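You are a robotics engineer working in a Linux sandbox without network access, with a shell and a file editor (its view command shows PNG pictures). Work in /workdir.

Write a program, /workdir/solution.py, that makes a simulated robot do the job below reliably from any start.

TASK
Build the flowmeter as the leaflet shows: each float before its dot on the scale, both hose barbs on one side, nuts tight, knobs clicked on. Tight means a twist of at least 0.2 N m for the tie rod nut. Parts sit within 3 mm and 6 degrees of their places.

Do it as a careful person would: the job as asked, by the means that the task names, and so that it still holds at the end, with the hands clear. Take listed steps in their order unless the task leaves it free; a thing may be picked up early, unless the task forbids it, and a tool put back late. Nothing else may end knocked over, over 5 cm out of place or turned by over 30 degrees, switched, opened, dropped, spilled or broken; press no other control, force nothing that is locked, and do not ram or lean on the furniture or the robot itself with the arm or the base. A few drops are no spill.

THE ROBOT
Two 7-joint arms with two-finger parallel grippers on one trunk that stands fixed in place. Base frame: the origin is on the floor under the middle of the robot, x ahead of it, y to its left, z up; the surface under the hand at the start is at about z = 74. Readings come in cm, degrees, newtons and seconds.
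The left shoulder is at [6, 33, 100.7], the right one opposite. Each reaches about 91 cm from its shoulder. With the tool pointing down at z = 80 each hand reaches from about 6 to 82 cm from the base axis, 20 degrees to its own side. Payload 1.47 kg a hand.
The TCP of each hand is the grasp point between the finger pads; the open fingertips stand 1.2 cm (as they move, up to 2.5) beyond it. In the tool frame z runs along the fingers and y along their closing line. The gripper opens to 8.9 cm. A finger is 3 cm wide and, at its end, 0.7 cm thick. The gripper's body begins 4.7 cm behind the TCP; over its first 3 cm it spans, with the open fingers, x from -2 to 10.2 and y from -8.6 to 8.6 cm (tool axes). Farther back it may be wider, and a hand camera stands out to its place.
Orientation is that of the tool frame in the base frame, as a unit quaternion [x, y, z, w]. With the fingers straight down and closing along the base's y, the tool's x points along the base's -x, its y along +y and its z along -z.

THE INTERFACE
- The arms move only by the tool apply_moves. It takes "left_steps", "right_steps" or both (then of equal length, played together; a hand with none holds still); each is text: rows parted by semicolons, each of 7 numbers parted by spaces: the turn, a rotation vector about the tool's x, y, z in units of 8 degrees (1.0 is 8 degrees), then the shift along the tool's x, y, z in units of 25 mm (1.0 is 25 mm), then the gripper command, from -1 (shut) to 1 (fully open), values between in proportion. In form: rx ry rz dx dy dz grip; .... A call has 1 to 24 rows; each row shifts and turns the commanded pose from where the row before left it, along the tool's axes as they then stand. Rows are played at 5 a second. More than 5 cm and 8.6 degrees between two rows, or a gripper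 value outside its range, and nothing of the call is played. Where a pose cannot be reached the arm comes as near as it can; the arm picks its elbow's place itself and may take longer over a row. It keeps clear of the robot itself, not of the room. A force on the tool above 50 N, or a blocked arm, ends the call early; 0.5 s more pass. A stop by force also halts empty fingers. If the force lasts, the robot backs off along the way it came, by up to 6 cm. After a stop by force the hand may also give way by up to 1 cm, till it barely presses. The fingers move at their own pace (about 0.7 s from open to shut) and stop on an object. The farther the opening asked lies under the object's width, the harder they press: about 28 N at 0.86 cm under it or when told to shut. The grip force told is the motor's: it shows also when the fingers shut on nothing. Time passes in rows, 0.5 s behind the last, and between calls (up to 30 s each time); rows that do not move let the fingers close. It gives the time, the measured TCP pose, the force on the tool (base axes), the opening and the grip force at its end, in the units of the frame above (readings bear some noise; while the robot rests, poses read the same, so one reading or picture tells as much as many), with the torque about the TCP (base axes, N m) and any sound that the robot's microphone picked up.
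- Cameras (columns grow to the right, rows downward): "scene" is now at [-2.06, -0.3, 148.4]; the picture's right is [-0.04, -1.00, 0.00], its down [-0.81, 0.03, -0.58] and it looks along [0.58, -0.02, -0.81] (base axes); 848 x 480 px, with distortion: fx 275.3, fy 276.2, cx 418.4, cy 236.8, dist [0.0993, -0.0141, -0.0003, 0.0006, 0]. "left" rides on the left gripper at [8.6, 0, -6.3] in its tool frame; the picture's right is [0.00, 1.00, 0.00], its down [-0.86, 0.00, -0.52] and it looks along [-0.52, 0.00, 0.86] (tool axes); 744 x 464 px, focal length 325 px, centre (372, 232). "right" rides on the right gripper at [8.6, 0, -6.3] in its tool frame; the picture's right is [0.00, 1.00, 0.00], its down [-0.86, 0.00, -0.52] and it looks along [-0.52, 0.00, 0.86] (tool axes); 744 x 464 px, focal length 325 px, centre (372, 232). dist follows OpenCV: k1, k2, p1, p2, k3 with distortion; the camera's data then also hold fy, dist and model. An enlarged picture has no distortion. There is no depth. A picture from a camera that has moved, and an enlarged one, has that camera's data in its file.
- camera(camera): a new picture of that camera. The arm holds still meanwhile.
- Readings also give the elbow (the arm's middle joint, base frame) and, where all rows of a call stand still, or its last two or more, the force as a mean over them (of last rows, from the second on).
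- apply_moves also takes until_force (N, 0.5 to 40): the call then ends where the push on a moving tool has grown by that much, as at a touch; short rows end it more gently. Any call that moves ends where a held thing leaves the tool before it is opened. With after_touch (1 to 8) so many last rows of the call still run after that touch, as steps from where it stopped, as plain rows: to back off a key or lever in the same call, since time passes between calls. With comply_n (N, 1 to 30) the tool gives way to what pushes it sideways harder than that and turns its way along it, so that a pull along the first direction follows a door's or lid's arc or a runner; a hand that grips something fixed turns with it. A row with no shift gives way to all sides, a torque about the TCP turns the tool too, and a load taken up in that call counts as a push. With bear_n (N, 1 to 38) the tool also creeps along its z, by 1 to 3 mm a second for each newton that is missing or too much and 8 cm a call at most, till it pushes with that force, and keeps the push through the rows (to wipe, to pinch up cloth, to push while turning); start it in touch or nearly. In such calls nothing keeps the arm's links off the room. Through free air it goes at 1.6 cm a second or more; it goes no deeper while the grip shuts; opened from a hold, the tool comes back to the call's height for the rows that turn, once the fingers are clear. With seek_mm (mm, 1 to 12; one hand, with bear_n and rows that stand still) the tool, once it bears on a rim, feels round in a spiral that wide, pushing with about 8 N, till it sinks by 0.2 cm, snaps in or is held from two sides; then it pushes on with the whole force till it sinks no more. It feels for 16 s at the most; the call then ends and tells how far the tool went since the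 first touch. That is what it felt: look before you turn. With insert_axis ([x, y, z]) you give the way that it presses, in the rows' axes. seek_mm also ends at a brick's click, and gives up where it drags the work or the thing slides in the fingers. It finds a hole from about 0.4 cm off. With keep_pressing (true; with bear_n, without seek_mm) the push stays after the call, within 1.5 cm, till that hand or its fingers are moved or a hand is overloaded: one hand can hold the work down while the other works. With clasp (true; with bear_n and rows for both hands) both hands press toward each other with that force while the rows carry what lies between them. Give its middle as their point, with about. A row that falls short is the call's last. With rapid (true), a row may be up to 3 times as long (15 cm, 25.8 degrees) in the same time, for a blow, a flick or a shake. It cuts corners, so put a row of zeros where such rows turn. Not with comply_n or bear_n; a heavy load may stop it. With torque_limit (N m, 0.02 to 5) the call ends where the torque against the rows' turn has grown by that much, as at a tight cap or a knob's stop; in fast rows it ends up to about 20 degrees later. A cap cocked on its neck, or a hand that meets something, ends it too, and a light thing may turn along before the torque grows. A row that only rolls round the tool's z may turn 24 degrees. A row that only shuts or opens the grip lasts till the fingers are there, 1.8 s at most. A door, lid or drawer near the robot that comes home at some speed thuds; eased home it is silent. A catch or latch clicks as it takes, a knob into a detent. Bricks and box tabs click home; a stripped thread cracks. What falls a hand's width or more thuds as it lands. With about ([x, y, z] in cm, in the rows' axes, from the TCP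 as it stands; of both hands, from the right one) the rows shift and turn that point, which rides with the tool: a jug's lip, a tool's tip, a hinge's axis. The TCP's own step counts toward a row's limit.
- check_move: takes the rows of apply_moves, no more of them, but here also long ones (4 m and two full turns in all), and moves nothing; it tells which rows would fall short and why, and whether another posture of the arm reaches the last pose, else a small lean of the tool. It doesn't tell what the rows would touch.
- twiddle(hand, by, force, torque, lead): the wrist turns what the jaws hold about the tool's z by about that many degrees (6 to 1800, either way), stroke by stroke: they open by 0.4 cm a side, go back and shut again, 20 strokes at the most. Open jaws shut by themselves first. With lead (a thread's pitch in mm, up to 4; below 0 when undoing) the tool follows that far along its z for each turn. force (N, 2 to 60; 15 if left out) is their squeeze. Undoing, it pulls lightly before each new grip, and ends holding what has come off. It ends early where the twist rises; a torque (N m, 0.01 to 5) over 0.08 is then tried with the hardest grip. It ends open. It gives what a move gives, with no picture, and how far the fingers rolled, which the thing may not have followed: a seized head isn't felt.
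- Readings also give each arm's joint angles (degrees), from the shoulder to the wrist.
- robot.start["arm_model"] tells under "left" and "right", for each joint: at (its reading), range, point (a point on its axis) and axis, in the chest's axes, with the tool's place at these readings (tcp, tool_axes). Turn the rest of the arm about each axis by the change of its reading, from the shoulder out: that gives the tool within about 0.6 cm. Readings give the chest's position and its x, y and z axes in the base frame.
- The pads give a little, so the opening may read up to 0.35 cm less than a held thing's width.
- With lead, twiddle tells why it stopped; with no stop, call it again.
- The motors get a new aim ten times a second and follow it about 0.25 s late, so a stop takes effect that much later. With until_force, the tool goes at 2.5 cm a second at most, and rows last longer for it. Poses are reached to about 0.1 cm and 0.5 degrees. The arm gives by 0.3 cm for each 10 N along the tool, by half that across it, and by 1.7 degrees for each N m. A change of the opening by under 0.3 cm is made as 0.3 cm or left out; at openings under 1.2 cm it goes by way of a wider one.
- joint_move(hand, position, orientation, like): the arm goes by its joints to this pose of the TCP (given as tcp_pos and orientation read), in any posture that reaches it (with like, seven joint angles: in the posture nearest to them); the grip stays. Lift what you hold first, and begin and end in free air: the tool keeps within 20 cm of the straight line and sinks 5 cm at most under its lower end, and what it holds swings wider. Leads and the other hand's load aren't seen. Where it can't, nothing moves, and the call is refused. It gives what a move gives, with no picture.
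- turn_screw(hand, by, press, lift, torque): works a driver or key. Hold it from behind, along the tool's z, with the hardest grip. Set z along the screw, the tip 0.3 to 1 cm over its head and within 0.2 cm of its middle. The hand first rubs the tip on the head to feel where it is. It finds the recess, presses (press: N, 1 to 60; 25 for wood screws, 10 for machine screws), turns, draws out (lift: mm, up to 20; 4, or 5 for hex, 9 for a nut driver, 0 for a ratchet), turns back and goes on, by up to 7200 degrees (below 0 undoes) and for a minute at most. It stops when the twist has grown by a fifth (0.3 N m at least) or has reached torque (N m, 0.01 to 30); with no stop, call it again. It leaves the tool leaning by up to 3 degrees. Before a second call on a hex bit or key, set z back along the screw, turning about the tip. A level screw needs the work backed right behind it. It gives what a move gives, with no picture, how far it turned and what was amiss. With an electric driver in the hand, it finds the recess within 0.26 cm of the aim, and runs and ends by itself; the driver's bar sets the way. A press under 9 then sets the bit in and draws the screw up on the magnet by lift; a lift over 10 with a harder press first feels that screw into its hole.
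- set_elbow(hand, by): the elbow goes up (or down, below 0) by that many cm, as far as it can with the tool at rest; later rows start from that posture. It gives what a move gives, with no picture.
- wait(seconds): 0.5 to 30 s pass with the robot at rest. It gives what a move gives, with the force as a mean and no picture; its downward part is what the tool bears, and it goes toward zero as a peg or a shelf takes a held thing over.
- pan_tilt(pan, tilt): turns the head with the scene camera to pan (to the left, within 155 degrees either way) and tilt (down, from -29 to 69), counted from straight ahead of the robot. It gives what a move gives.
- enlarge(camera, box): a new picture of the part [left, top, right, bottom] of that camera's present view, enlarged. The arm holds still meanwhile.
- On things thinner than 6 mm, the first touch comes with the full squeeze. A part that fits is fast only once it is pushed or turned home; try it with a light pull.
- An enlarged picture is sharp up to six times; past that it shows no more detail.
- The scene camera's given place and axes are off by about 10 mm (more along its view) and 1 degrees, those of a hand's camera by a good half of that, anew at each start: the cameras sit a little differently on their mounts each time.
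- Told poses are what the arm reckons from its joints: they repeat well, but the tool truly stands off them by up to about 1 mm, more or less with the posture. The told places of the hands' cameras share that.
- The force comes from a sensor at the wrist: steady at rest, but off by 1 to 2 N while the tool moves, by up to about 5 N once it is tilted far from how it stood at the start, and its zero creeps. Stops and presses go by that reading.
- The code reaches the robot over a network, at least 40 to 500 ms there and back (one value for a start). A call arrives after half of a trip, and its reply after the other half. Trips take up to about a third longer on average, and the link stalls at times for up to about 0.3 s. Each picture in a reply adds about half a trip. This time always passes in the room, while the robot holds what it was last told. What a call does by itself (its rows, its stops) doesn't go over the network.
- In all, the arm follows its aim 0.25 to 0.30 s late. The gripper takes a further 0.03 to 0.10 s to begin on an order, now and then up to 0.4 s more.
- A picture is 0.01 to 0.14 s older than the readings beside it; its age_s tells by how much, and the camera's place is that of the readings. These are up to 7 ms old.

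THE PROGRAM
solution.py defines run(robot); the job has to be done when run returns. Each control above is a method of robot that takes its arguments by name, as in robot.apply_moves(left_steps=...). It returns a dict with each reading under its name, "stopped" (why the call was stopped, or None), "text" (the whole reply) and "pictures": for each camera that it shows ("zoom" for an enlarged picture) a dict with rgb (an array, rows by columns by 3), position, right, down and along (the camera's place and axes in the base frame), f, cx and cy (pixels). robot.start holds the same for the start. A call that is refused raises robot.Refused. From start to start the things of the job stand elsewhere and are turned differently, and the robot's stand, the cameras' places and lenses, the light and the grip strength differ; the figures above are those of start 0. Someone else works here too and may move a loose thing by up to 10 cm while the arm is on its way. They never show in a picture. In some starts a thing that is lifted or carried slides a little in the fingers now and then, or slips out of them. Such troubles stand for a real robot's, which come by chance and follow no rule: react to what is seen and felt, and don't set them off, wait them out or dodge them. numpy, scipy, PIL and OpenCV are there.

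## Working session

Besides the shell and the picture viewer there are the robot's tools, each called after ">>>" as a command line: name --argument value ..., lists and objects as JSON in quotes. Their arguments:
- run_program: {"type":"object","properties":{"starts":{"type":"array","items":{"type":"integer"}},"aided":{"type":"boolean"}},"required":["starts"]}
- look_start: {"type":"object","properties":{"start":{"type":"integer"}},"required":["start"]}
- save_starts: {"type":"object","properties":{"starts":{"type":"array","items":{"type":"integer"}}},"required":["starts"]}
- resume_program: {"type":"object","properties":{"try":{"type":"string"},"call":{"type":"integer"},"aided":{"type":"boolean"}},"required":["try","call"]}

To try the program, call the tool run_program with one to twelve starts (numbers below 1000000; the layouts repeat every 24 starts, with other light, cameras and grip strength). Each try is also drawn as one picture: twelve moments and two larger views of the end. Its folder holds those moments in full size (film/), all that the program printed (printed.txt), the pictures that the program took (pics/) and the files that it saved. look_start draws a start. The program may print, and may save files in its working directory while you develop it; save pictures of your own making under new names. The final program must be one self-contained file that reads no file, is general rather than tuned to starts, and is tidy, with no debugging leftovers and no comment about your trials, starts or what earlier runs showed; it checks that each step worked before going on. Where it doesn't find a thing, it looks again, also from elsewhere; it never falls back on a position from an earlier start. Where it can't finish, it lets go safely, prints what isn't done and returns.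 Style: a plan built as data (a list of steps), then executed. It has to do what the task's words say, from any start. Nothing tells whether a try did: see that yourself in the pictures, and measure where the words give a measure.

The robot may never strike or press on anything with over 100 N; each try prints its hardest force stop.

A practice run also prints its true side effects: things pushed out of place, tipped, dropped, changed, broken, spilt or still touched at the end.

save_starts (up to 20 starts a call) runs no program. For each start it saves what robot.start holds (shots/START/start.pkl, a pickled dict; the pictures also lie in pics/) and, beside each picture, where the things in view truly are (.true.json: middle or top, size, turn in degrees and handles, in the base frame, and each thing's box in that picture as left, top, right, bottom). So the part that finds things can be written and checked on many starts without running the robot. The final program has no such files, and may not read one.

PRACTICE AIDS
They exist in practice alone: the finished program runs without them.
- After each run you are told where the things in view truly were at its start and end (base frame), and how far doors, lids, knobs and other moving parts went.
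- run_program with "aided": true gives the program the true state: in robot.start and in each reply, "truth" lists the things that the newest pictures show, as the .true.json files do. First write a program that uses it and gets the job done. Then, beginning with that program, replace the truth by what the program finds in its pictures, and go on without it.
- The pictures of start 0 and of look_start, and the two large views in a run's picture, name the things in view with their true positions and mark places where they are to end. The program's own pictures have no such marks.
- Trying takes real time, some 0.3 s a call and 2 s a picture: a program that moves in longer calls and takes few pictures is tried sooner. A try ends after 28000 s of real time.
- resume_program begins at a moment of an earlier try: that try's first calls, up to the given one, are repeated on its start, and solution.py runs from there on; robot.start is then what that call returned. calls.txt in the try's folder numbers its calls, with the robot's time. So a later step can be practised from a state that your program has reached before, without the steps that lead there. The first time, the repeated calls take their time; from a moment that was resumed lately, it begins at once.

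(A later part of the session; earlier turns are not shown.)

```bash
cd /workdir; cat src/03*
```

```text
# ---------------------------------------------------------------- pictures, and shapes fitted to them

def disc(width):
    return cv2.getStructuringElement(cv2.MORPH_ELLIPSE, (2 * round(width / 2) + 1,) * 2)


class Picture:
    """The pixels of a picture and the maps made from them. white is the table's tint in that camera, if known."""

    def __init__(self, data, white=None):
        self.rgb = np.ascontiguousarray(data["rgb"], dtype=np.uint8)
        self.f, self.centre = float(data["f"]), np.array([data["cx"], data["cy"]], float)
        self.size = np.array(self.rgb.shape[1::-1])
        self.tone = cv2.GaussianBlur(np.log(self.rgb.astype(np.float32) + 20), (0, 0), 0.8)
        red, green, blue = cv2.split(np.log(cv2.GaussianBlur(self.rgb.astype(np.float32), (0, 0), 0.8) + 8))
        self.tint = cv2.merge([red - green, green - blue, (red + green + blue) / 3])
        self.table = self.table_tint(white)
        self.maps = {}

    def table_tint(self, known):
        """The table's redness, yellowness and brightness. It is the warmest of the common pale colours."""
        tints = cv2.blur(self.tint, (5, 5))[::4, ::4].reshape(-1, 3)
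        if known is None:
            bright = tints[tints[:, 2] > 4.2]
            options = grid(spaced(-0.06, 0.3, 0.01), spaced(0, 0.34, 0.01))
            shares = np.array([(np.abs(bright[:, :2] - option) < 0.02).all(1).mean() for option in options])
            best = options[np.argmax(np.minimum(shares, 0.05) ** 2 * np.exp(6 * options.sum(1)))]
            known = np.median(bright[(np.abs(bright[:, :2] - best) < 0.04).all(1)], axis=0)
        alike = (np.abs(tints - known) < (0.05, 0.06, 0.6)).all(1)
        return np.median(tints[alike], axis=0) if alike.mean() > 0.12 else known

    @cached_property
    def colours(self):
        return self.classify(1.0)

    def classify(self, gain):
        """The colour of each pixel, as one of the flags TAN to GOLD. A gain over 1 makes up for pale tints."""
        redder, yellower, brighter = cv2.split(((self.tint - self.table) * (gain, gain, 1)).astype(np.float32))
        rules = ((GREEN, (redder < -0.28) & (yellower > -0.2)), (BLUE, yellower < -0.45), (RED, redder > 0.55),
                 (GOLD, yellower > 0.25), (DARK, brighter < -0.85),
                 (TAN, (np.abs(redder) < 0.06) & (np.abs(yellower - 0.02) < 0.1) & (brighter < 0.3)),
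                 (WHITE, brighter > 0.22))
        return np.select([rule for _, rule in rules], [colour for colour, _ in rules], GREY).astype(np.uint8)

    def edge_maps(self, slack):
        """For eight directions: how well an edge within slack pixels runs that way."""
        if slack not in self.maps:
            dx, dy = (cv2.Sobel(self.tone, cv2.CV_32F, *order, scale=1 / 8) for order in ((1, 0), (0, 1)))
            xx, yy, xy = (cv2.GaussianBlur((a * b).sum(2), (0, 0), 1.0) for a, b in ((dx, dx), (dy, dy), (dx, dy)))
            maps = []
            for angle in np.arange(8) * np.pi / 4:
                energy = np.maximum((xx - yy) * np.cos(angle) + 2 * xy * np.sin(angle) - 0.5 * (xx + yy), 0)
                strength = cv2.dilate(energy / (energy + 0.03 ** 2), disc(2 * slack))
                maps.append(cv2.GaussianBlur(strength, (0, 0), 0.6 * slack + 0.3))
            self.maps[slack] = (maps - 0.5 * np.mean(maps, axis=0)).astype(np.float16)
        return self.maps[slack]


class Camera:
    """A pinhole camera: its pose, focal length, centre and size."""

    def __init__(self, pose, f, centre, size):
        self.pose, self.f, self.centre, self.size = pose, f, centre, size
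        self.eye = pose[:3, 3]

    def depth(self, points):
        return (points - self.eye) @ self.pose[:3, 2]

    def project(self, points):
        seen = (points - self.eye) @ self.pose[:3, :3]
        return self.centre + self.f * seen[..., :2] / np.maximum(seen[..., 2:], 0.5)

    def at_height(self, pixels, height):
        across = (np.asarray(pixels, float) - self.centre) / self.f
        rays = np.concatenate([across, np.ones_like(across[..., :1])], -1) @ self.pose[:3, :3].T
        return self.eye + rays * (height - self.eye[2]) / np.minimum(rays[..., 2:], -1e-3)

    def inside(self, pixels, margin=0.0):
        return np.all((pixels >= margin) & (pixels <= self.size - 1 - margin), axis=-1)

    def scale(self, point):
        """Pixels to the cm at that point."""
        return self.f / np.maximum(self.depth(point), 1.0)

    def silhouette(self, placed, margin=0):
        """The pixels that these (shape, pose) pairs cover."""
        mask = np.zeros(self.size[::-1], np.uint8)
        for shape, pose in placed:
            for hull in shape.hulls:
                points = carry(pose, hull)
                if self.depth(points).min() > 0.6:
                    cv2.fillConvexPoly(mask, cv2.convexHull(np.round(self.project(points)).astype(np.int32)), 1)
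        return cv2.dilate(mask, np.ones((2 * margin + 1,) * 2, np.uint8)) > 0

    def lookup(self, image, points):
        """The image's value at each point, zero outside it."""
        pixels = np.round(self.project(points)).astype(int)
        inside = self.inside(pixels) & (self.depth(points) > 1)
        return image[pixels[..., 1] * inside, pixels[..., 0] * inside] * inside


class View(Camera):
    """A picture, where its camera stood, and the (shape, pose) pairs that may be in the way."""

    def __init__(self, picture, pose, screens=()):
        super().__init__(pose, picture.f, picture.centre, picture.size)
        self.picture, self.screens = picture, list(screens)

    def behind(self, screens):
        return View(self.picture, self.pose, self.screens + list(screens))

    @cached_property
    def colours(self):
        """The picture's colours, zero where a screen is."""
        return self.picture.colours * ~self.silhouette(self.screens, 4)

    def screened(self, points):
        hidden = np.zeros(len(points), bool)
        for shape, pose in self.screens:
            back, live = inverse(pose), np.flatnonzero(~hidden)
            hidden[live] = shape.hides(carry(back, points[live]), carry(back, self.eye))
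        return hidden

    def outline(self, shape, pose, spacing=5.0, margin=2.0):
        """The edge points that should show (in the shape's frame), their pixels and the edges' normals."""
        eye = carry(inverse(pose), self.eye)
        step = max(spacing / self.scale(carry(pose, shape.middle)), shape.radius / 100)
        points, directions, marked = shape.edges(eye, step)
        placed = carry(pose, points)
        pixels = self.project(placed)
        along = self.project(placed + 0.01 * directions @ pose[:3, :3].T) - pixels
        keep = np.flatnonzero(self.inside(pixels, margin) & (self.depth(placed) > 2)
                              & (np.linalg.norm(along, axis=1) > 0.002 * self.scale(placed)))
        keep = keep[~shape.hides(points[keep], eye, np.where(marked[keep], 0.45, 0.03))]
        keep = keep[~self.screened(placed[keep])]
        return points[keep], pixels[keep], unit(along[keep, ::-1] * (1, -1))

    def nearest_edges(self, pixels, normals, reach):
        """How far along each normal the likeliest edge lies, and how clear it is (0 to 1)."""
        if not len(pixels):
            return np.zeros(0), np.zeros(0)
        offsets = np.arange(-np.ceil(reach) - 2, np.ceil(reach) + 2.1, 0.5)
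        beside = normals[:, None, None, ::-1] * (1, -1) * np.arange(-2, 3)[:, None]
        places = pixels[:, None, None] + normals[:, None, None] * offsets[:, None, None] + beside
        profile = cv2.remap(self.picture.tone, places.reshape(len(pixels), -1, 2).astype(np.float32), None,
                            cv2.INTER_LINEAR, borderMode=cv2.BORDER_REPLICATE).reshape(len(pixels), -1, 5, 3).mean(2)
        slope = np.linalg.norm(profile[:, 2:] - profile[:, :-2], axis=2)
        before, here, after, offsets = slope[:, :-2], slope[:, 1:-1], slope[:, 2:], offsets[2:-2]
        clear = np.where((here >= before) & (here > after), np.clip((here - 0.012) / (here + 0.04), 0, 1), 0)
        best = np.argmax(clear * np.sqrt(here) * np.exp(-2 * (offsets / reach) ** 2), axis=1)
        pick = np.arange(len(pixels)), best
        bend = np.minimum(before[pick] - 2 * here[pick] + after[pick], -1e-9)
        return offsets[best] + np.clip(0.25 * (before[pick] - after[pick]) / bend, -0.5, 0.5), clear[pick]

    def support(self, shape, pose):
        """How many points of the shape's edges the picture shows in place, and how many were tested."""
        _, pixels, normals = self.outline(shape, pose)
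        slack = 0.6 + 0.04 * self.scale(carry(pose, shape.middle))
        offset, clear = self.nearest_edges(pixels, normals, 2 * slack)
        return (np.minimum(2.5 * clear, 1) * np.exp(-0.5 * (offset / slack) ** 4)).sum(), len(pixels)


def align(scene, spread, reaches, start=None):
    """Fits numbers to pictures. scene(numbers) lists (view, shape, pose); spread is their doubt about zero."""
    spread = np.asarray(spread, float)
    numbers = np.zeros(len(spread)) if start is None else np.array(start, float)
    for reach in reaches:
        matches = []
        for view, shape, pose in scene(numbers):
            points, pixels, normals = view.outline(shape, pose)
            offset, clear = view.nearest_edges(pixels, normals, reach)
            matches.append((points, normals, (pixels * normals).sum(1) + offset, clear))

        def misfit(numbers):
            return np.concatenate([(view.project(carry(pose, points)) * normals).sum(1) - found for
                                   (view, _, pose), (points, normals, found, _) in zip(scene(numbers), matches)])

        error, clear = misfit(numbers), np.concatenate([match[3] for match in matches])
        slopes = np.column_stack([(misfit(numbers + 1e-3 * step) - error) / 1e-3 for step in np.eye(len(spread))])
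        change = np.zeros(len(spread))
        for width in np.linspace(0.6, 0.25, 6) * reach:
            weighted = slopes.T * clear / (1 + ((error + slopes @ change) / width) ** 2) ** 2 / 4
            change = -np.linalg.solve(weighted @ slopes + np.diag(spread ** -2),
                                      weighted @ error + numbers / spread ** 2)
        numbers += change
    return numbers


def edge_scores(view, shape, pose, motions, slack):
    """How well the shape's edges meet the picture's after each of many small motions in its frame."""
    points, _, normals = view.outline(shape, pose, spacing=max(4, 1.5 * slack), margin=-20)
    if len(points) < 8:
        return np.zeros(len(motions))
    thin = len(points) // 250 + 1
    way = np.round(np.arctan2(normals[::thin, 1], normals[::thin, 0]) * 8 / np.pi).astype(int) % 8
    maps, scores = view.picture.edge_maps(slack), []
    for some in np.array_split(pose @ motions, len(motions) // 2000 + 1):
        moved = np.round(view.project(carry(some, points[::thin]))).astype(int)
        inside = view.inside(moved)
        scores.append((maps[way, moved[..., 1] * inside, moved[..., 0] * inside] * inside).sum(1, dtype=float))
    return np.concatenate(scores) * thin


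@dataclass
class Fit:
    pose: np.ndarray
    support: float  # the share of the tested edge points that were found in place
    tested: int

    @property
    def merit(self):
        """The support, weighted so that of two good fits the one that explains more edges wins."""
        return self.support * (self.tested / 200) ** 0.2


def judge(views, shape, pose):
    found, tested = np.sum([view.support(shape, pose) for view in views], axis=0)
    return Fit(pose, found / (tested + 3), int(tested))


def prefer(first, second, margin):
    """The first of two fits, unless the second is better by that margin."""
    return second if second.support > first.support + margin else first


def fit(views, shape, guess, doubt, play=(0,) * 6, pivot=None, tries=3):
    """The pose near the guess that the views show.

    doubt and play hold three shifts and three turns in the pivot's frame: the first are searched through, the second
    only adjusted at the end.
    """
    doubt, spread = np.asarray(doubt, float), np.maximum(doubt, play)
    free = np.flatnonzero(spread)
    inner = shift(*shape.middle) if pivot is None else inverse(guess) @ pivot
    lever = np.radians(0.7 * np.linalg.norm(shape.corners - inner[:3, 3], axis=1).max())
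    pixels = max(view.scale(carry(guess, shape.middle)) for view in views) * np.repeat([1, lever], 3)
    slack = next(s for s in (2, 3, 4, 6, 9, 13, 20, 30, 50, 200) if np.prod(doubt * pixels // (1.5 * s) * 2 + 1) < 9000)
    twists = grid(*(np.linspace(-d, d, 2 * n + 1) * (n > 0) for d, n in
                    zip(doubt, (doubt * pixels // (1.5 * slack)).astype(int))))
    scores = sum(edge_scores(view, shape, guess, inner @ nudges(twists) @ inverse(inner), slack) for view in views)
    scores *= 1 - 0.1 * ((twists[:, free] / spread[free]) ** 2).mean(1)
    reaches = [reach for reach in (22, 14, 9, 6, 4) if reach <= 2 * slack] + [3, 2.5, 2]

    def posed(numbers):
        return guess @ inner @ nudge(np.bincount(free, numbers, 6)) @ inverse(inner)

    fits, enough = [], 0.8 * scores.max()
    while not fits or len(fits) < tries and scores.max() > max(enough, 0):
        start = twists[np.argmax(scores)]
        scores[(np.abs(twists - start) * pixels).max(1) < 3.2 * slack] = -1
        numbers = align(lambda n: [(view, shape, posed(n)) for view in views], spread[free], reaches, start[free])
        fits.append(judge(views, shape, posed(numbers)))
    return max(fits, key=lambda found: found.support)


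def calibrate(shots):
    """Where a hand's camera sits in the tool frame, from (picture, opening) pairs that show the fingers."""
    picture, opening = shots[0]
    rough = fit([View(picture, MOUNT)], fingers(opening), np.eye(4), (1.2, 1.2, 1.5, 0, 0, 0), pivot=MOUNT)
    start = np.append((inverse(rough.pose @ MOUNT) @ MOUNT)[:3, 3], np.zeros(3))
    numbers = align(lambda n: [(View(picture, MOUNT @ nudge(n)), fingers(opening), np.eye(4))
                               for picture, opening in shots], (0.7, 0.7, 1, 1, 1, 1), (9, 6, 4, 3, 3, 2, 2), start)
    mount = MOUNT @ nudge(numbers)
    return mount, judge([View(shots[-1][0], mount)], fingers(shots[-1][1]), np.eye(4)).support
```

```bash
cd /workdir; cat src/04*
```

```text
# ---------------------------------------------------------------- finding things

CELL = 0.75
GROUND_SHAPE = (220, 320)
GROUND = grid(CELL * np.arange(GROUND_SHAPE[0]) - 35, CELL * np.arange(GROUND_SHAPE[1]) - 120, [TABLE])
FLAT_DOUBT = np.array([1.0, 1.0, 0, 0, 0, 3.0])


def placed(things):
    return [(thing.kind.shape, thing.pose) for thing in things]


class Relief:
    """A map of the height of the highest of some points within a margin."""
    STEP = CELL / 3

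    def __init__(self, cloud, margin):
        self.heights = np.full(3 * np.array(GROUND_SHAPE), TABLE, np.float32)
        np.maximum.at(self.heights, self.cells(cloud), cloud[:, 2])
        self.heights = cv2.dilate(self.heights, disc(2 * margin / self.STEP))

    def cells(self, points):
        return tuple(np.clip((points[..., k] - GROUND[0, k]) / self.STEP + 0.5, 0, size - 1).astype(int)
                     for k, size in enumerate(self.heights.shape))

    def at(self, points):
        return self.heights[self.cells(points)]

    def lift(self, poses, points):
        """How far each pose must rise to bring all of the points that ride with it above the map."""
        points = carry(poses, points)
        return (self.at(points) - points[..., 2]).max(1)


def likely_poses(views, kind, cells, count):
    """Poses on the given cells of the ground at which the colours best suit a large thing."""
    headings = np.arange(0, 360 / len(kind.headings), 6)
    scores = np.ones((len(headings), len(cells)))
    for points, colours in kind.patches:
        heights, layer = np.unique(points[:, 2], return_inverse=True)
        seen = np.array([[view.lookup(view.colours, GROUND + height * Z) for height in heights] for view in views])
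        shares = ((((seen & colours) > 0).sum(0) + 0.12) / ((seen > 0).sum(0) + 0.3)).astype(np.float32)
        for score, heading in zip(scores, headings):
            steps = np.round(carry(turn(Z, heading), points) / CELL).astype(int)
            offsets = layer * len(GROUND) + steps[:, 0] * GROUND_SHAPE[1] + steps[:, 1]
            score *= np.take(shares, cells + offsets[:, None], mode="clip").mean(0)
    poses = []
    for _ in range(count):
        way, cell = np.unravel_index(np.argmax(scores), scores.shape)
        poses.append(flat(*GROUND[cells[cell]], headings[way]))
        near = np.linalg.norm(GROUND[cells] - GROUND[cells[cell]], axis=1) < 2.5
        scores[np.ix_(np.abs(wrap(headings - headings[way])) < 20, near)] = 0
    return poses


def showing(views, kind, pose):
    """In how many of the views, in shares, a thing shows the colour that tells which way round it stands."""
    points, colours = kind.tell
    return sum(((view.lookup(view.picture.colours, carry(pose, points)) & colours) > 0).mean() for view in views)


def without_glare(colours):
    """The colours, with the white patches that shine on brass counted as gold."""
    count, labels = cv2.connectedComponents((colours == WHITE).astype(np.uint8))
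    grown = cv2.dilate(labels.astype(np.float32), np.ones((9, 9))).astype(int)
    ring = (grown > 0) & (labels == 0)
    gold = (colours == GOLD) * (1 + 5 * binary_fill_holes(labels))
    golden = np.bincount(grown[ring], gold[ring], count) / (np.bincount(grown[ring], minlength=count) + 1)
    return np.where(golden[labels] > 0.3, GOLD, colours).astype(np.uint8)


def blobs(view):
    """The small round parts that stand out from the table, each as (thing standing upright, pixels of its hull)."""
    found, colours = [], without_glare(view.colours)
    grain = int(max(1, 0.12 * view.scale(view.at_height(view.size / 2, TABLE))))
    for colour in (GREEN, BLUE, RED, GOLD, NEUTRAL):
        mask = cv2.morphologyEx(((colours & colour) > 0).astype(np.uint8), cv2.MORPH_OPEN, disc(2), iterations=grain)
        for contour in cv2.findContours(mask, cv2.RETR_EXTERNAL, cv2.CHAIN_APPROX_SIMPLE)[0]:
            hull = cv2.convexHull(contour)
            moments = cv2.moments(hull)
            if moments["m00"] < 10:
                continue
            pixel = np.array([moments["m10"], moments["m01"]]) / moments["m00"]
            brightness = view.picture.tint[cv2.fillConvexPoly(np.zeros_like(mask), hull, 1) > 0, 2].mean()
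            hue = colour if colour != NEUTRAL else WHITE if brightness > view.picture.table[2] - 0.25 else DARK
            things = [Thing(kind, frame(view.at_height(pixel, TABLE + kind.shape.middle[2]) - kind.shape.middle))
                      for kind in SMALL if kind.colour == hue]
            area = moments["m00"] + cv2.arcLength(hull, True) / 2
            misfits = [np.log(area / cv2.contourArea(cv2.convexHull(view.project(
                carry(thing.pose, thing.kind.shape.hulls[0])).astype(np.float32)))) for thing in things]
            best = int(np.argmin(np.abs(misfits)))
            thing, scale = things[best], view.scale(things[best].middle)
            if not -0.9 < misfits[best] < 0.9 or scale < 3.5:
                continue
            rim = np.vstack([segment(a, b, 2)[0] for a, b in zip(hull[:, 0], np.roll(hull[:, 0], 1, 0))])
            ring = view.at_height(rim + unit(rim - pixel) * (2 + 0.6 * scale), TABLE)
            sharp = view.nearest_edges(rim, unit(rim - pixel), 3)[1].mean()
            if (view.lookup(view.colours, ring) == TAN).mean() > 0.55 and sharp > 0.35:
                found.append((thing, hull))
                blank = pixel + (hull[:, 0] - pixel) * 1.2 + unit(hull[:, 0] - pixel) * 2
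                cv2.fillConvexPoly(colours, np.round(blank).astype(np.int32), 0)
    return found


def resting(kind, stance, x, y, heading=0.0):
    """The pose of a round part that stands (0), lies (90) or stands on its head (180) with its middle over x, y."""
    height = kind.shape.high[0] if stance == 90 else kind.shape.middle[2]
    return flat(x, y, TABLE + height, heading) @ turn(Y, stance) @ frame(-kind.shape.middle)


def stance_of(pose):
    return 90 * round(angle_between(pose[:3, 2], Z) / 90)


def examine(view, thing, hull):
    """Which part a blob in a close view is, and how it rests. Gives the kind and the fit, or two Nones."""
    blob = cv2.fillConvexPoly(np.zeros(view.size[::-1], np.uint8), hull, 1) > 0
    pixel, results = view.project(thing.middle), []

    def overlap(kind, pose):
        covered = view.silhouette([(kind.shape, pose)])
        return (covered & blob).sum() / (covered | blob).sum()

    for kind in (kind for kind in SMALL if kind.colour == thing.kind.colour):
        for stance, odds in ((0, 0.03), (180, 0.0), (90, -0.03)):
            spot = view.at_height(pixel, carry(resting(kind, stance, 0, 0), kind.shape.middle)[2])[:2]
            guesses = [resting(kind, stance, *spot, heading) for heading in range(0, 360 if stance == 90 else 1, 20)]
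            guess = max(guesses, key=lambda pose: overlap(kind, pose))
            if overlap(kind, guess) < 0.35:
                continue
            pivot = frame(carry(guess, kind.shape.middle))
            for flip in (0, 180) if stance == 90 else (0,):
                start = pivot @ turn(Z, flip) @ inverse(pivot) @ guess
                found = fit([view], kind.shape, start, (0.6, 0.6, 0, 0, 0, 16 * (stance == 90)),
                            (0, 0, 0.08, 0, 0, 0), pivot, tries=2)
                results.append((found.merit + 0.4 * overlap(kind, found.pose) + odds, kind, found))
    return max(results, key=lambda result: result[0], default=(0, None, None))[1:]


def tinted(view, colour, scale, decoys):
    """The pixels of that colour that no decoy covers. Dark ones are those that are darker than their surroundings."""
    picture = view.picture
    mask = without_glare(picture.classify(1.4 if colour == BLUE else 1.0)) == colour
    if colour == DARK:
        hollow = cv2.morphologyEx(picture.tint[..., 2].copy(), cv2.MORPH_BLACKHAT, np.ones((int(3.2 * scale),) * 2))
        mask = (picture.colours & NEUTRAL > 0) & (hollow > 0.4)
    mask = (mask & ~view.silhouette(view.screens + decoys, round(0.25 * scale))).astype(np.uint8)
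    return cv2.morphologyEx(mask, cv2.MORPH_OPEN, disc(1.3 * scale)) if colour == DARK else mask


def crossing(views, colour, decoys, points):
    """The one of the points at which all the views show that colour, or None."""
    sure = np.ones(len(points))
    for view in views:
        scale = np.median(view.scale(points))
        sure *= view.lookup(cv2.GaussianBlur(tinted(view, colour, scale, decoys).astype(np.float32), (0, 0),
                                             0.7 * scale), points)
    log("crossing", sure.max() ** (1 / len(views)), points[np.argmax(sure)])  # DEV
    return points[np.argmax(sure)] if sure.max() > 0.04 ** len(views) else None


def tumbles(step):
    """Turns that point the z axis every way, about that many degrees apart."""
    return np.array([turn(Z, heading) @ turn(Y, tilt) for tilt in spaced(0, 180, step)
                     for heading in spaced(0, 360, step / (np.sin(np.radians(tilt)) + 1e-3))[1:]])


def fit_fallen(views, kind, point):
    """The pose of a round part that has its beacon near the point and may lie any way."""
    shape, step = kind.shape, 23 if kind.colour else 5

    def foot(poses):
        return carry(poses, shape.cloud)[..., 2].min(-1) - TABLE

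    def anyhow(guess):
        found = fit(views, shape, guess, (0.25, 0.25, 0.25, 0.6 * step, 0.6 * step, 0), tries=1)
        return replace(found, support=found.support - max(0, -foot(found.pose) - 0.1))

    def on_table(guess):
        stance, middle = stance_of(guess), carry(guess, shape.middle)
        guess = resting(kind, stance, *middle[:2], heading_of(guess[:3, 2]))
        found = fit(views, shape, guess, (0.6, 0.6, 0, 0, 0, 10 * (stance == 90)), (0, 0, 0.08, 0, 0, 0),
                    frame(carry(guess, shape.middle)), tries=2)
        return replace(found, support=found.support + 0.05)

    poses = frame(point) @ tumbles(step) @ shift(z=-kind.beacon[1])
    if kind.tell:
        poses = poses[foot(poses) > min(-1.2, foot(poses).max() - 0.1)]
        band = np.array([[showing(views, kind, pose @ shift(z=z)) for z in (-1.3, 0, 1.3)] for pose in poses])
        poses = poses[np.argsort(band @ (0.5, -1, 0.5))[:120]]
    motions = nudges(grid(*[spaced(-0.6, 0.6, 0.3)] * 3, [0], [0], [0]))
    scores = np.array([sum(edge_scores(view, shape, pose, motions, round(0.15 * view.scale(point))) for view in views)
                       for pose in poses])
    guesses = [poses[index] @ motions[np.argmax(scores[index])] for index in np.argsort(-scores.max(1))[:7]]
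    fits = sorted(map(anyhow, guesses), key=lambda found: -found.support)[:2]
    fits += [anyhow(found.pose @ shift(z=shape.high[2]) @ turn(X, 180)) for found in fits]
    fits += [on_table(found.pose) for found in fits if foot(found.pose) < 0.7]
    log("fallen", kind.name, *[(round(f.support, 2), round(angle_between(f.pose[:3, 2], Z))) for f in fits])  # DEV
    best = max(fits, key=lambda found: found.merit)
    axis, tilt = best.pose[:3, 2], angle_between(best.pose[:3, 2], Z)
    tilt = 180 * round(tilt / 180) if abs(tilt - 90) > 90 - 0.3 * step else tilt
    middle = flat(*carry(best.pose, shape.middle), heading_of(axis))
    return replace(best, pose=middle @ turn(Y, tilt) @ frame(-shape.middle))


def straight_edges(view, near):
    """The straight edges that a view shows around a point, each as the rays to its two ends."""
    lines = cv2.createLineSegmentDetector(quant=1.0).detect(cv2.cvtColor(view.picture.rgb, cv2.COLOR_RGB2GRAY))[0]
    ends = np.zeros((0, 2, 2)) if lines is None else lines.reshape(-1, 2, 2)
    middles = view.at_height(ends.mean(1), TABLE + 4)
    keep = ((np.linalg.norm(ends[:, 0] - ends[:, 1], axis=1) > 2.2 * view.scale(middles))
            & (np.linalg.norm((middles - near)[:, :2], axis=1) < 25) & (view.lookup(view.colours, middles) > 0))
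    return view.at_height(ends[keep], TABLE) - view.eye


def edges_in_space(views, near):
    """The straight edges that two of the views agree on, each as its two ends."""
    def meeting(eye, rays, other_eye, normals):
        return eye + rays * ((normals @ (other_eye - eye))[:, None] / np.einsum("nij,nj->ni", rays, normals))[..., None]

    found = []
    for (eye, rays), (other_eye, others) in combinations([(view.eye, straight_edges(view, near)) for view in views], 2):
        normals, other_normals = (unit(np.cross(pairs[:, 0], pairs[:, 1])) for pairs in (rays, others))
        a, b = np.nonzero(np.abs(normals @ other_normals.T) < 0.99)
        ends = np.stack([meeting(eye, rays[a], other_eye, other_normals[b]),
                         meeting(other_eye, others[b], eye, normals[a])], axis=1)
        way = unit(ends[:, 0, 1] - ends[:, 0, 0])
        marks = np.sort(np.einsum("nkij,nj->nki", ends - ends[:, :1, :1], way), axis=2)
        shared = np.column_stack([marks[..., 0].max(1), marks[..., 1].min(1)])
        keep = (shared[:, 1] - shared[:, 0] > 2.2) & (np.abs(ends[..., 2] - TABLE - 9).max((1, 2)) < 9.6)
        found.append((ends[:, 0, :1] + shared[..., None] * way[:, None])[keep])
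    return np.concatenate(found)


def line_scores(views, ends):
    """How well the views show each of these straight edges."""
    points, scores = ends[..., :1, :] + spaced(0.05, 0.95, 0.13)[:, None] * np.diff(ends, axis=-2), []
    for view in views:
        pixels = view.project(points)
        way = np.round(heading_of(pixels[..., -1:, :] - pixels[..., :1, :]) / 22.5 + 4).astype(int) % 8
        pixels = np.round(pixels).astype(int)
        inside = view.inside(pixels)
        strength = view.picture.edge_maps(2)[way, pixels[..., 1] * inside, pixels[..., 0] * inside]
        scores.append((strength * inside).mean(-1, dtype=float))
    return np.mean(scores, axis=0)


def tumbled_poses(views, kind, near, known):
    """Poses near a point that lay an edge of a plate or block along an edge in the views, the likeliest first."""
    box, edges, scored = kind.shape.solids[0], edges_in_space(views, near), []
    corners = grid(*zip(box.low, box.high))
    outline = np.array([corners[[a, a | bit]] for a in range(8) for bit in (1, 2, 4) if not a & bit])
    outline = outline[np.linalg.norm(outline[:, 0] - outline[:, 1], axis=1) > 1].reshape(-1, 3)
    edges = edges[known.distance(edges).max(1) > 0.6]
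    lengths = np.linalg.norm(edges[:, 0] - edges[:, 1], axis=1)
    for index in np.argsort(-line_scores(views, edges) ** 3 * lengths)[:80]:
        way, spare = edges[index, 1] - edges[index, 0], abs(box.high[0] - lengths[index] / 2) + 0.3
        along = flat(*edges[index].mean(0), heading_of(way)) @ turn(Y, angle_between(way, Z) - 90)
        poses = along @ nudges(grid(spaced(-spare, spare, 0.4), [0], [0], range(-180, 180, 4), [0], [0]))
        poses = np.concatenate([poses @ turn(Z, flip) @ frame(-box.low * (0, 1, 1)) for flip in (0, 180)])
        poses = poses[carry(poses, corners)[..., 2].min(1) > TABLE - 0.7]
        if len(poses):
            scores = line_scores(views, carry(poses, outline).reshape(len(poses), -1, 2, 3)).mean(1)
            scores -= 0.005 * np.linalg.norm((carry(poses, [kind.shape.middle])[:, 0] - near)[:, :2], axis=1)
            scored.append((scores.max(), poses[np.argmax(scores)]))
    poses, middles = [], [np.zeros(3)]
    for _, pose in sorted(scored, key=lambda entry: -entry[0]):
        cloud = carry(pose, kind.shape.cloud)
        gap = min(known.distance(cloud).min(), cloud[:, 2].min() - TABLE)
        if abs(gap) < 1 and np.linalg.norm(middles - cloud.mean(0), axis=1).min() > 0.8:
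            poses.append(pose)
            middles.append(cloud.mean(0))
    return poses


def variants(kind, pose):
    """The poses that put the box of a plate or block in much the same place."""
    box = kind.shape.solids[0]
    middle, size = (box.low + box.high) / 2, box.high - box.low
    return [pose @ frame(middle, rotation) @ frame(-middle) for rotation in Rotation.create_group("O").as_matrix()
            if np.abs(np.abs(rotation) @ size - size).max() < 1]


def fit_tumbled(views, kind, last, others):
    """The pose of a plate or block that may lie any way near its last pose, among other things. None if none shows.

    Of poses that look alike, the one counts that the thing has come to by the shortest way.
    """
    def refined(guess, tries=1):
        return fit(clear, kind.shape, guess, (0.3, 0.3, 0.3, 3, 2, 2), tries=tries)

    def likelihood(found):
        facing = [view for view in views if kind.tell and carry(inverse(found.pose), view.eye)[1] < -3 or kind is BLOCK]
        shown = showing(facing, kind, found.pose) - 0.2 * len(facing) if facing else 0
        swung = angle_between(found.pose[:3, 0], last[:3, 0])
        return found.support + 0.2 * shown - 0.002 * swung - np.dot(apart(last, found.pose), (0.002, 0.0005))

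    near, clear = carry(last, kind.shape.middle), [view.behind(others) for view in views]
    guesses = tumbled_poses(views, kind, near, joined(others))[:6]
    if not guesses:
        return None
    fits = list(map(refined, guesses))
    log("tumbled", *[(round(float(f.support), 2), f.tested, carry(f.pose, kind.shape.middle)) for f in fits])  # DEV
    best = max(fits, key=lambda found: found.merit)
    for _ in range(2):
        best = max(map(refined, variants(kind, refined(best.pose, 4).pose)), key=likelihood)
    return prefer(best, refined(best.pose, 4), 0)


class Bench:
    """What is known of the table and of the things on it."""

    def __init__(self):
        self.things = []
        self.bare = np.zeros(len(GROUND), bool)
        self.rim = np.array([[0, 0, 1e3]])
        self.dots = {}  # for each column, the float that the scale's dot asks for

    def one(self, kind):
        return next((thing for thing in self.things if thing.kind is kind), None)

    def loose(self, kind):
        return [thing for thing in self.things if thing.kind is kind and not thing.seat
                and not any(other.lost for other in (thing, thing.on) if other)]

    def count(self, kind):
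        return len(self.loose(kind)) + sum(thing.kind is kind for thing in self.things if thing.seat)

    def occupant(self, seat):
        return next((thing for thing in self.things if thing.seat and thing.seat.place == seat.place), None)

    def forget(self, *things):
        self.things = [thing for thing in self.things if thing not in things]

    def riders(self, thing):
        return [other for other in self.things if other.on is thing]

    def near(self, point):
        return [thing for thing in self.things if np.linalg.norm(thing.middle - point) < 30]

    def small_at(self, point):
        return [thing for thing in self.things if thing.kind.colour and not thing.on
                and np.linalg.norm(thing.middle - point) < 1.6]

    def whole(self, thing):
        """The shape of a thing together with all that stands on it."""
        return joined([(shape, inverse(thing.pose) @ pose) for shape, pose in placed([thing, *self.riders(thing)])])

    def move(self, thing, pose):
        for rider in self.riders(thing):
            rider.pose = pose @ inverse(thing.pose) @ rider.pose
        thing.pose, thing.lost = pose, False

    def inland(self, points):
        """How far inside the table's rim each point lies."""
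        return -(points[..., :2] @ self.rim[:, :2].T + self.rim[:, 2]).max(-1)

    def cloud(self, without=()):
        return np.vstack([np.zeros((0, 3))] + [carry(thing.pose, thing.kind.shape.cloud)
                                               for thing in self.things if thing not in without])

    def update(self, views):
        """Takes in wide views of the table as it is now."""
        for view in views:
            self.bare |= (view.lookup(view.colours, GROUND) == TAN) & (view.scale(GROUND) > 3.5)
        solid = cv2.morphologyEx(self.bare.reshape(GROUND_SHAPE).astype(np.uint8), cv2.MORPH_OPEN, np.ones((4, 4)))
        _, labels, stats, _ = cv2.connectedComponentsWithStats(solid)
        if len(stats) < 2:
            return
        self.rim = ConvexHull(GROUND[labels.ravel() == 1 + np.argmax(stats[1:, cv2.CC_STAT_AREA]), :2]).equations
        for kind in LARGE:
            self.locate(kind, views)
        for view in views:
            self.note_small(view)
        if self.loose(SCALE) and not self.dots:
            self.read_scale(self.one(SCALE), views)

    def read_scale(self, scale, views):
        seen = np.array([view.lookup(view.picture.colours, carry(scale.pose, DOTS + offset))
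                         for view in views for offset in grid((-0.3, 0, 0.3), [0], (-0.3, 0, 0.3))])
        votes = np.array([(seen == kind.colour).sum(0) for kind in FLOATS])
        if votes.max(0).min() >= 4 and len(set(votes.argmax(0))) == len(FLOATS):
            self.dots = {x: FLOATS[index] for x, index in zip(COLUMNS, votes.argmax(0))}

    def locate(self, kind, views):
        """Confirms a large thing where it was, or else searches for it."""
        known = self.one(kind)
        if known and known.seat:
            return
        others = [thing for thing in self.things if not thing.kind.colour and not thing.lost
                  and known not in (thing, thing.on or thing)]
        views = [view.behind(placed(others)) for view in views]
        full = [(kind.shape, np.eye(4))] + [(held.shape, pose) for held, pose in kind.holds]
        shape = self.whole(known) if known else joined(full)
        if known and not known.lost:
            found = fit(views, shape, known.pose, FLAT_DOUBT / 2, tries=1)
            if found.support > 0.5 and found.tested > 150:
                self.move(known, found.pose)
            if found.support > 0.4 or found.tested < 150:
                return
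            known.lost = True
        fits = []
        for guess in likely_poses(views, kind, np.flatnonzero(self.inland(GROUND) > -3), 3):
            rough = fit(views, shape, guess, 1.5 * FLAT_DOUBT, tries=2)
            fits += [fit(views, shape, rough.pose @ turn(Z, heading), FLAT_DOUBT / 2, tries=1)
                     for heading in kind.headings[1:] if not kind.tell] + [rough]
            if max(found.support for found in fits) > 0.7:
                break
        found = max(fits, key=lambda found: found.support * min(1, found.tested / 150))
        lead = showing(views, kind, found.pose) - showing(views, kind, found.pose @ turn(Z, 180)) if kind.tell else 1
        log("locate", kind.name, *fits, round(lead, 2))  # DEV
        if found.support < 0.5 or found.tested < 150 or abs(lead) < 0.45:
            return
        pose = found.pose @ turn(Z, 180 * (lead < 0))
        if known:
            self.move(known, pose)
        else:
            thing = Thing(kind, pose)
            self.things += [thing] + [Thing(held, pose @ place, thing) for held, place in kind.holds]

    def decoys(self, kind):
        """What is known and might be taken for a fallen part of that kind, as (shape, pose) pairs."""
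        pairs = []
        for thing in self.things:
            solids = thing.kind.shape.solids
            if thing.kind in (BASE, RACK, STAND, BLOCK):
                solids = [solid for solid in solids if not isinstance(solid, Box)]
            doubtful = thing.kind.colour and not thing.seat and self.count(thing.kind) > STOCK[thing.kind]
            if solids and (thing.kind is kind or not doubtful):
                pairs.append((Shape(solids), thing.pose))
        return pairs

    def suspects(self, view, kind):
        """The points at which a wide view shows patches that may be fallen parts of that kind."""
        scale = view.scale(view.at_height(view.size / 2, TABLE))
        mask = cv2.morphologyEx(tinted(view, kind.beacon[0], scale, self.decoys(kind)), cv2.MORPH_CLOSE, disc(scale / 2))
        _, _, stats, pixels = cv2.connectedComponentsWithStats(mask)
        relief, found = Relief(self.cloud(), 0.5), []
        for area, pixel in zip(stats[1:, cv2.CC_STAT_AREA], pixels[1:]):
            ray = np.array([view.at_height(pixel, height) for height in spaced(TABLE + 19, TABLE, 0.25)])
            point = ray[np.argmax(ray[:, 2] < relief.at(ray) + 1)]
            area /= view.scale(point) ** 2
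            if (0.6 if kind.colour else 0.12) < area < 14 and self.inland(point) > 0:
                found.append(point)
        return found

    def add_fallen(self, kind, pose):
        """Notes a fallen part in place of whatever it has been taken for."""
        part = Thing(kind, pose, fallen=True)
        self.things = [thing for thing in self.things if thing.seat or not thing.kind.colour
                       or kind.shape.distance(carry(inverse(pose), thing.middle)) > 0.4]
        cloud = carry(pose, kind.shape.cloud)
        part.on = next((thing for thing in self.things if thing.kind in LARGE[1:] and not thing.on
                        and thing.kind.shape.distance(carry(inverse(thing.pose), cloud)).min() < 1), None)
        self.things.append(part)
        return part

    def note_small(self, view):
        """Forgets the small parts whose places the view shows bare, and notes those that it shows. Gives its blobs."""
        view = view.behind(placed(thing for thing in self.things if not thing.kind.colour and not thing.lost))
        found = [(thing, hull) for thing, hull in blobs(view) if self.inland(thing.middle) > 0.5]
        for thing in [thing for thing in self.things if thing.kind.colour and not thing.on]:
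            core = thing.middle + grid((-0.3, 0, 0.3), (-0.3, 0, 0.3), [0])
            if (view.lookup(view.colours, core) == TAN).all() and view.scale(thing.middle) > 3.5:
                self.forget(thing)
        noted = []
        for thing, hull in found:
            same = self.small_at(thing.middle)
            if not (same and same[0].kind.colour == thing.kind.colour
                    and (same[0].lost or np.linalg.norm(same[0].middle - thing.middle) < 0.6)):
                self.forget(*same)
                self.things.append(thing)
                same = [thing]
            noted.append((same[0], hull))
        return noted
```

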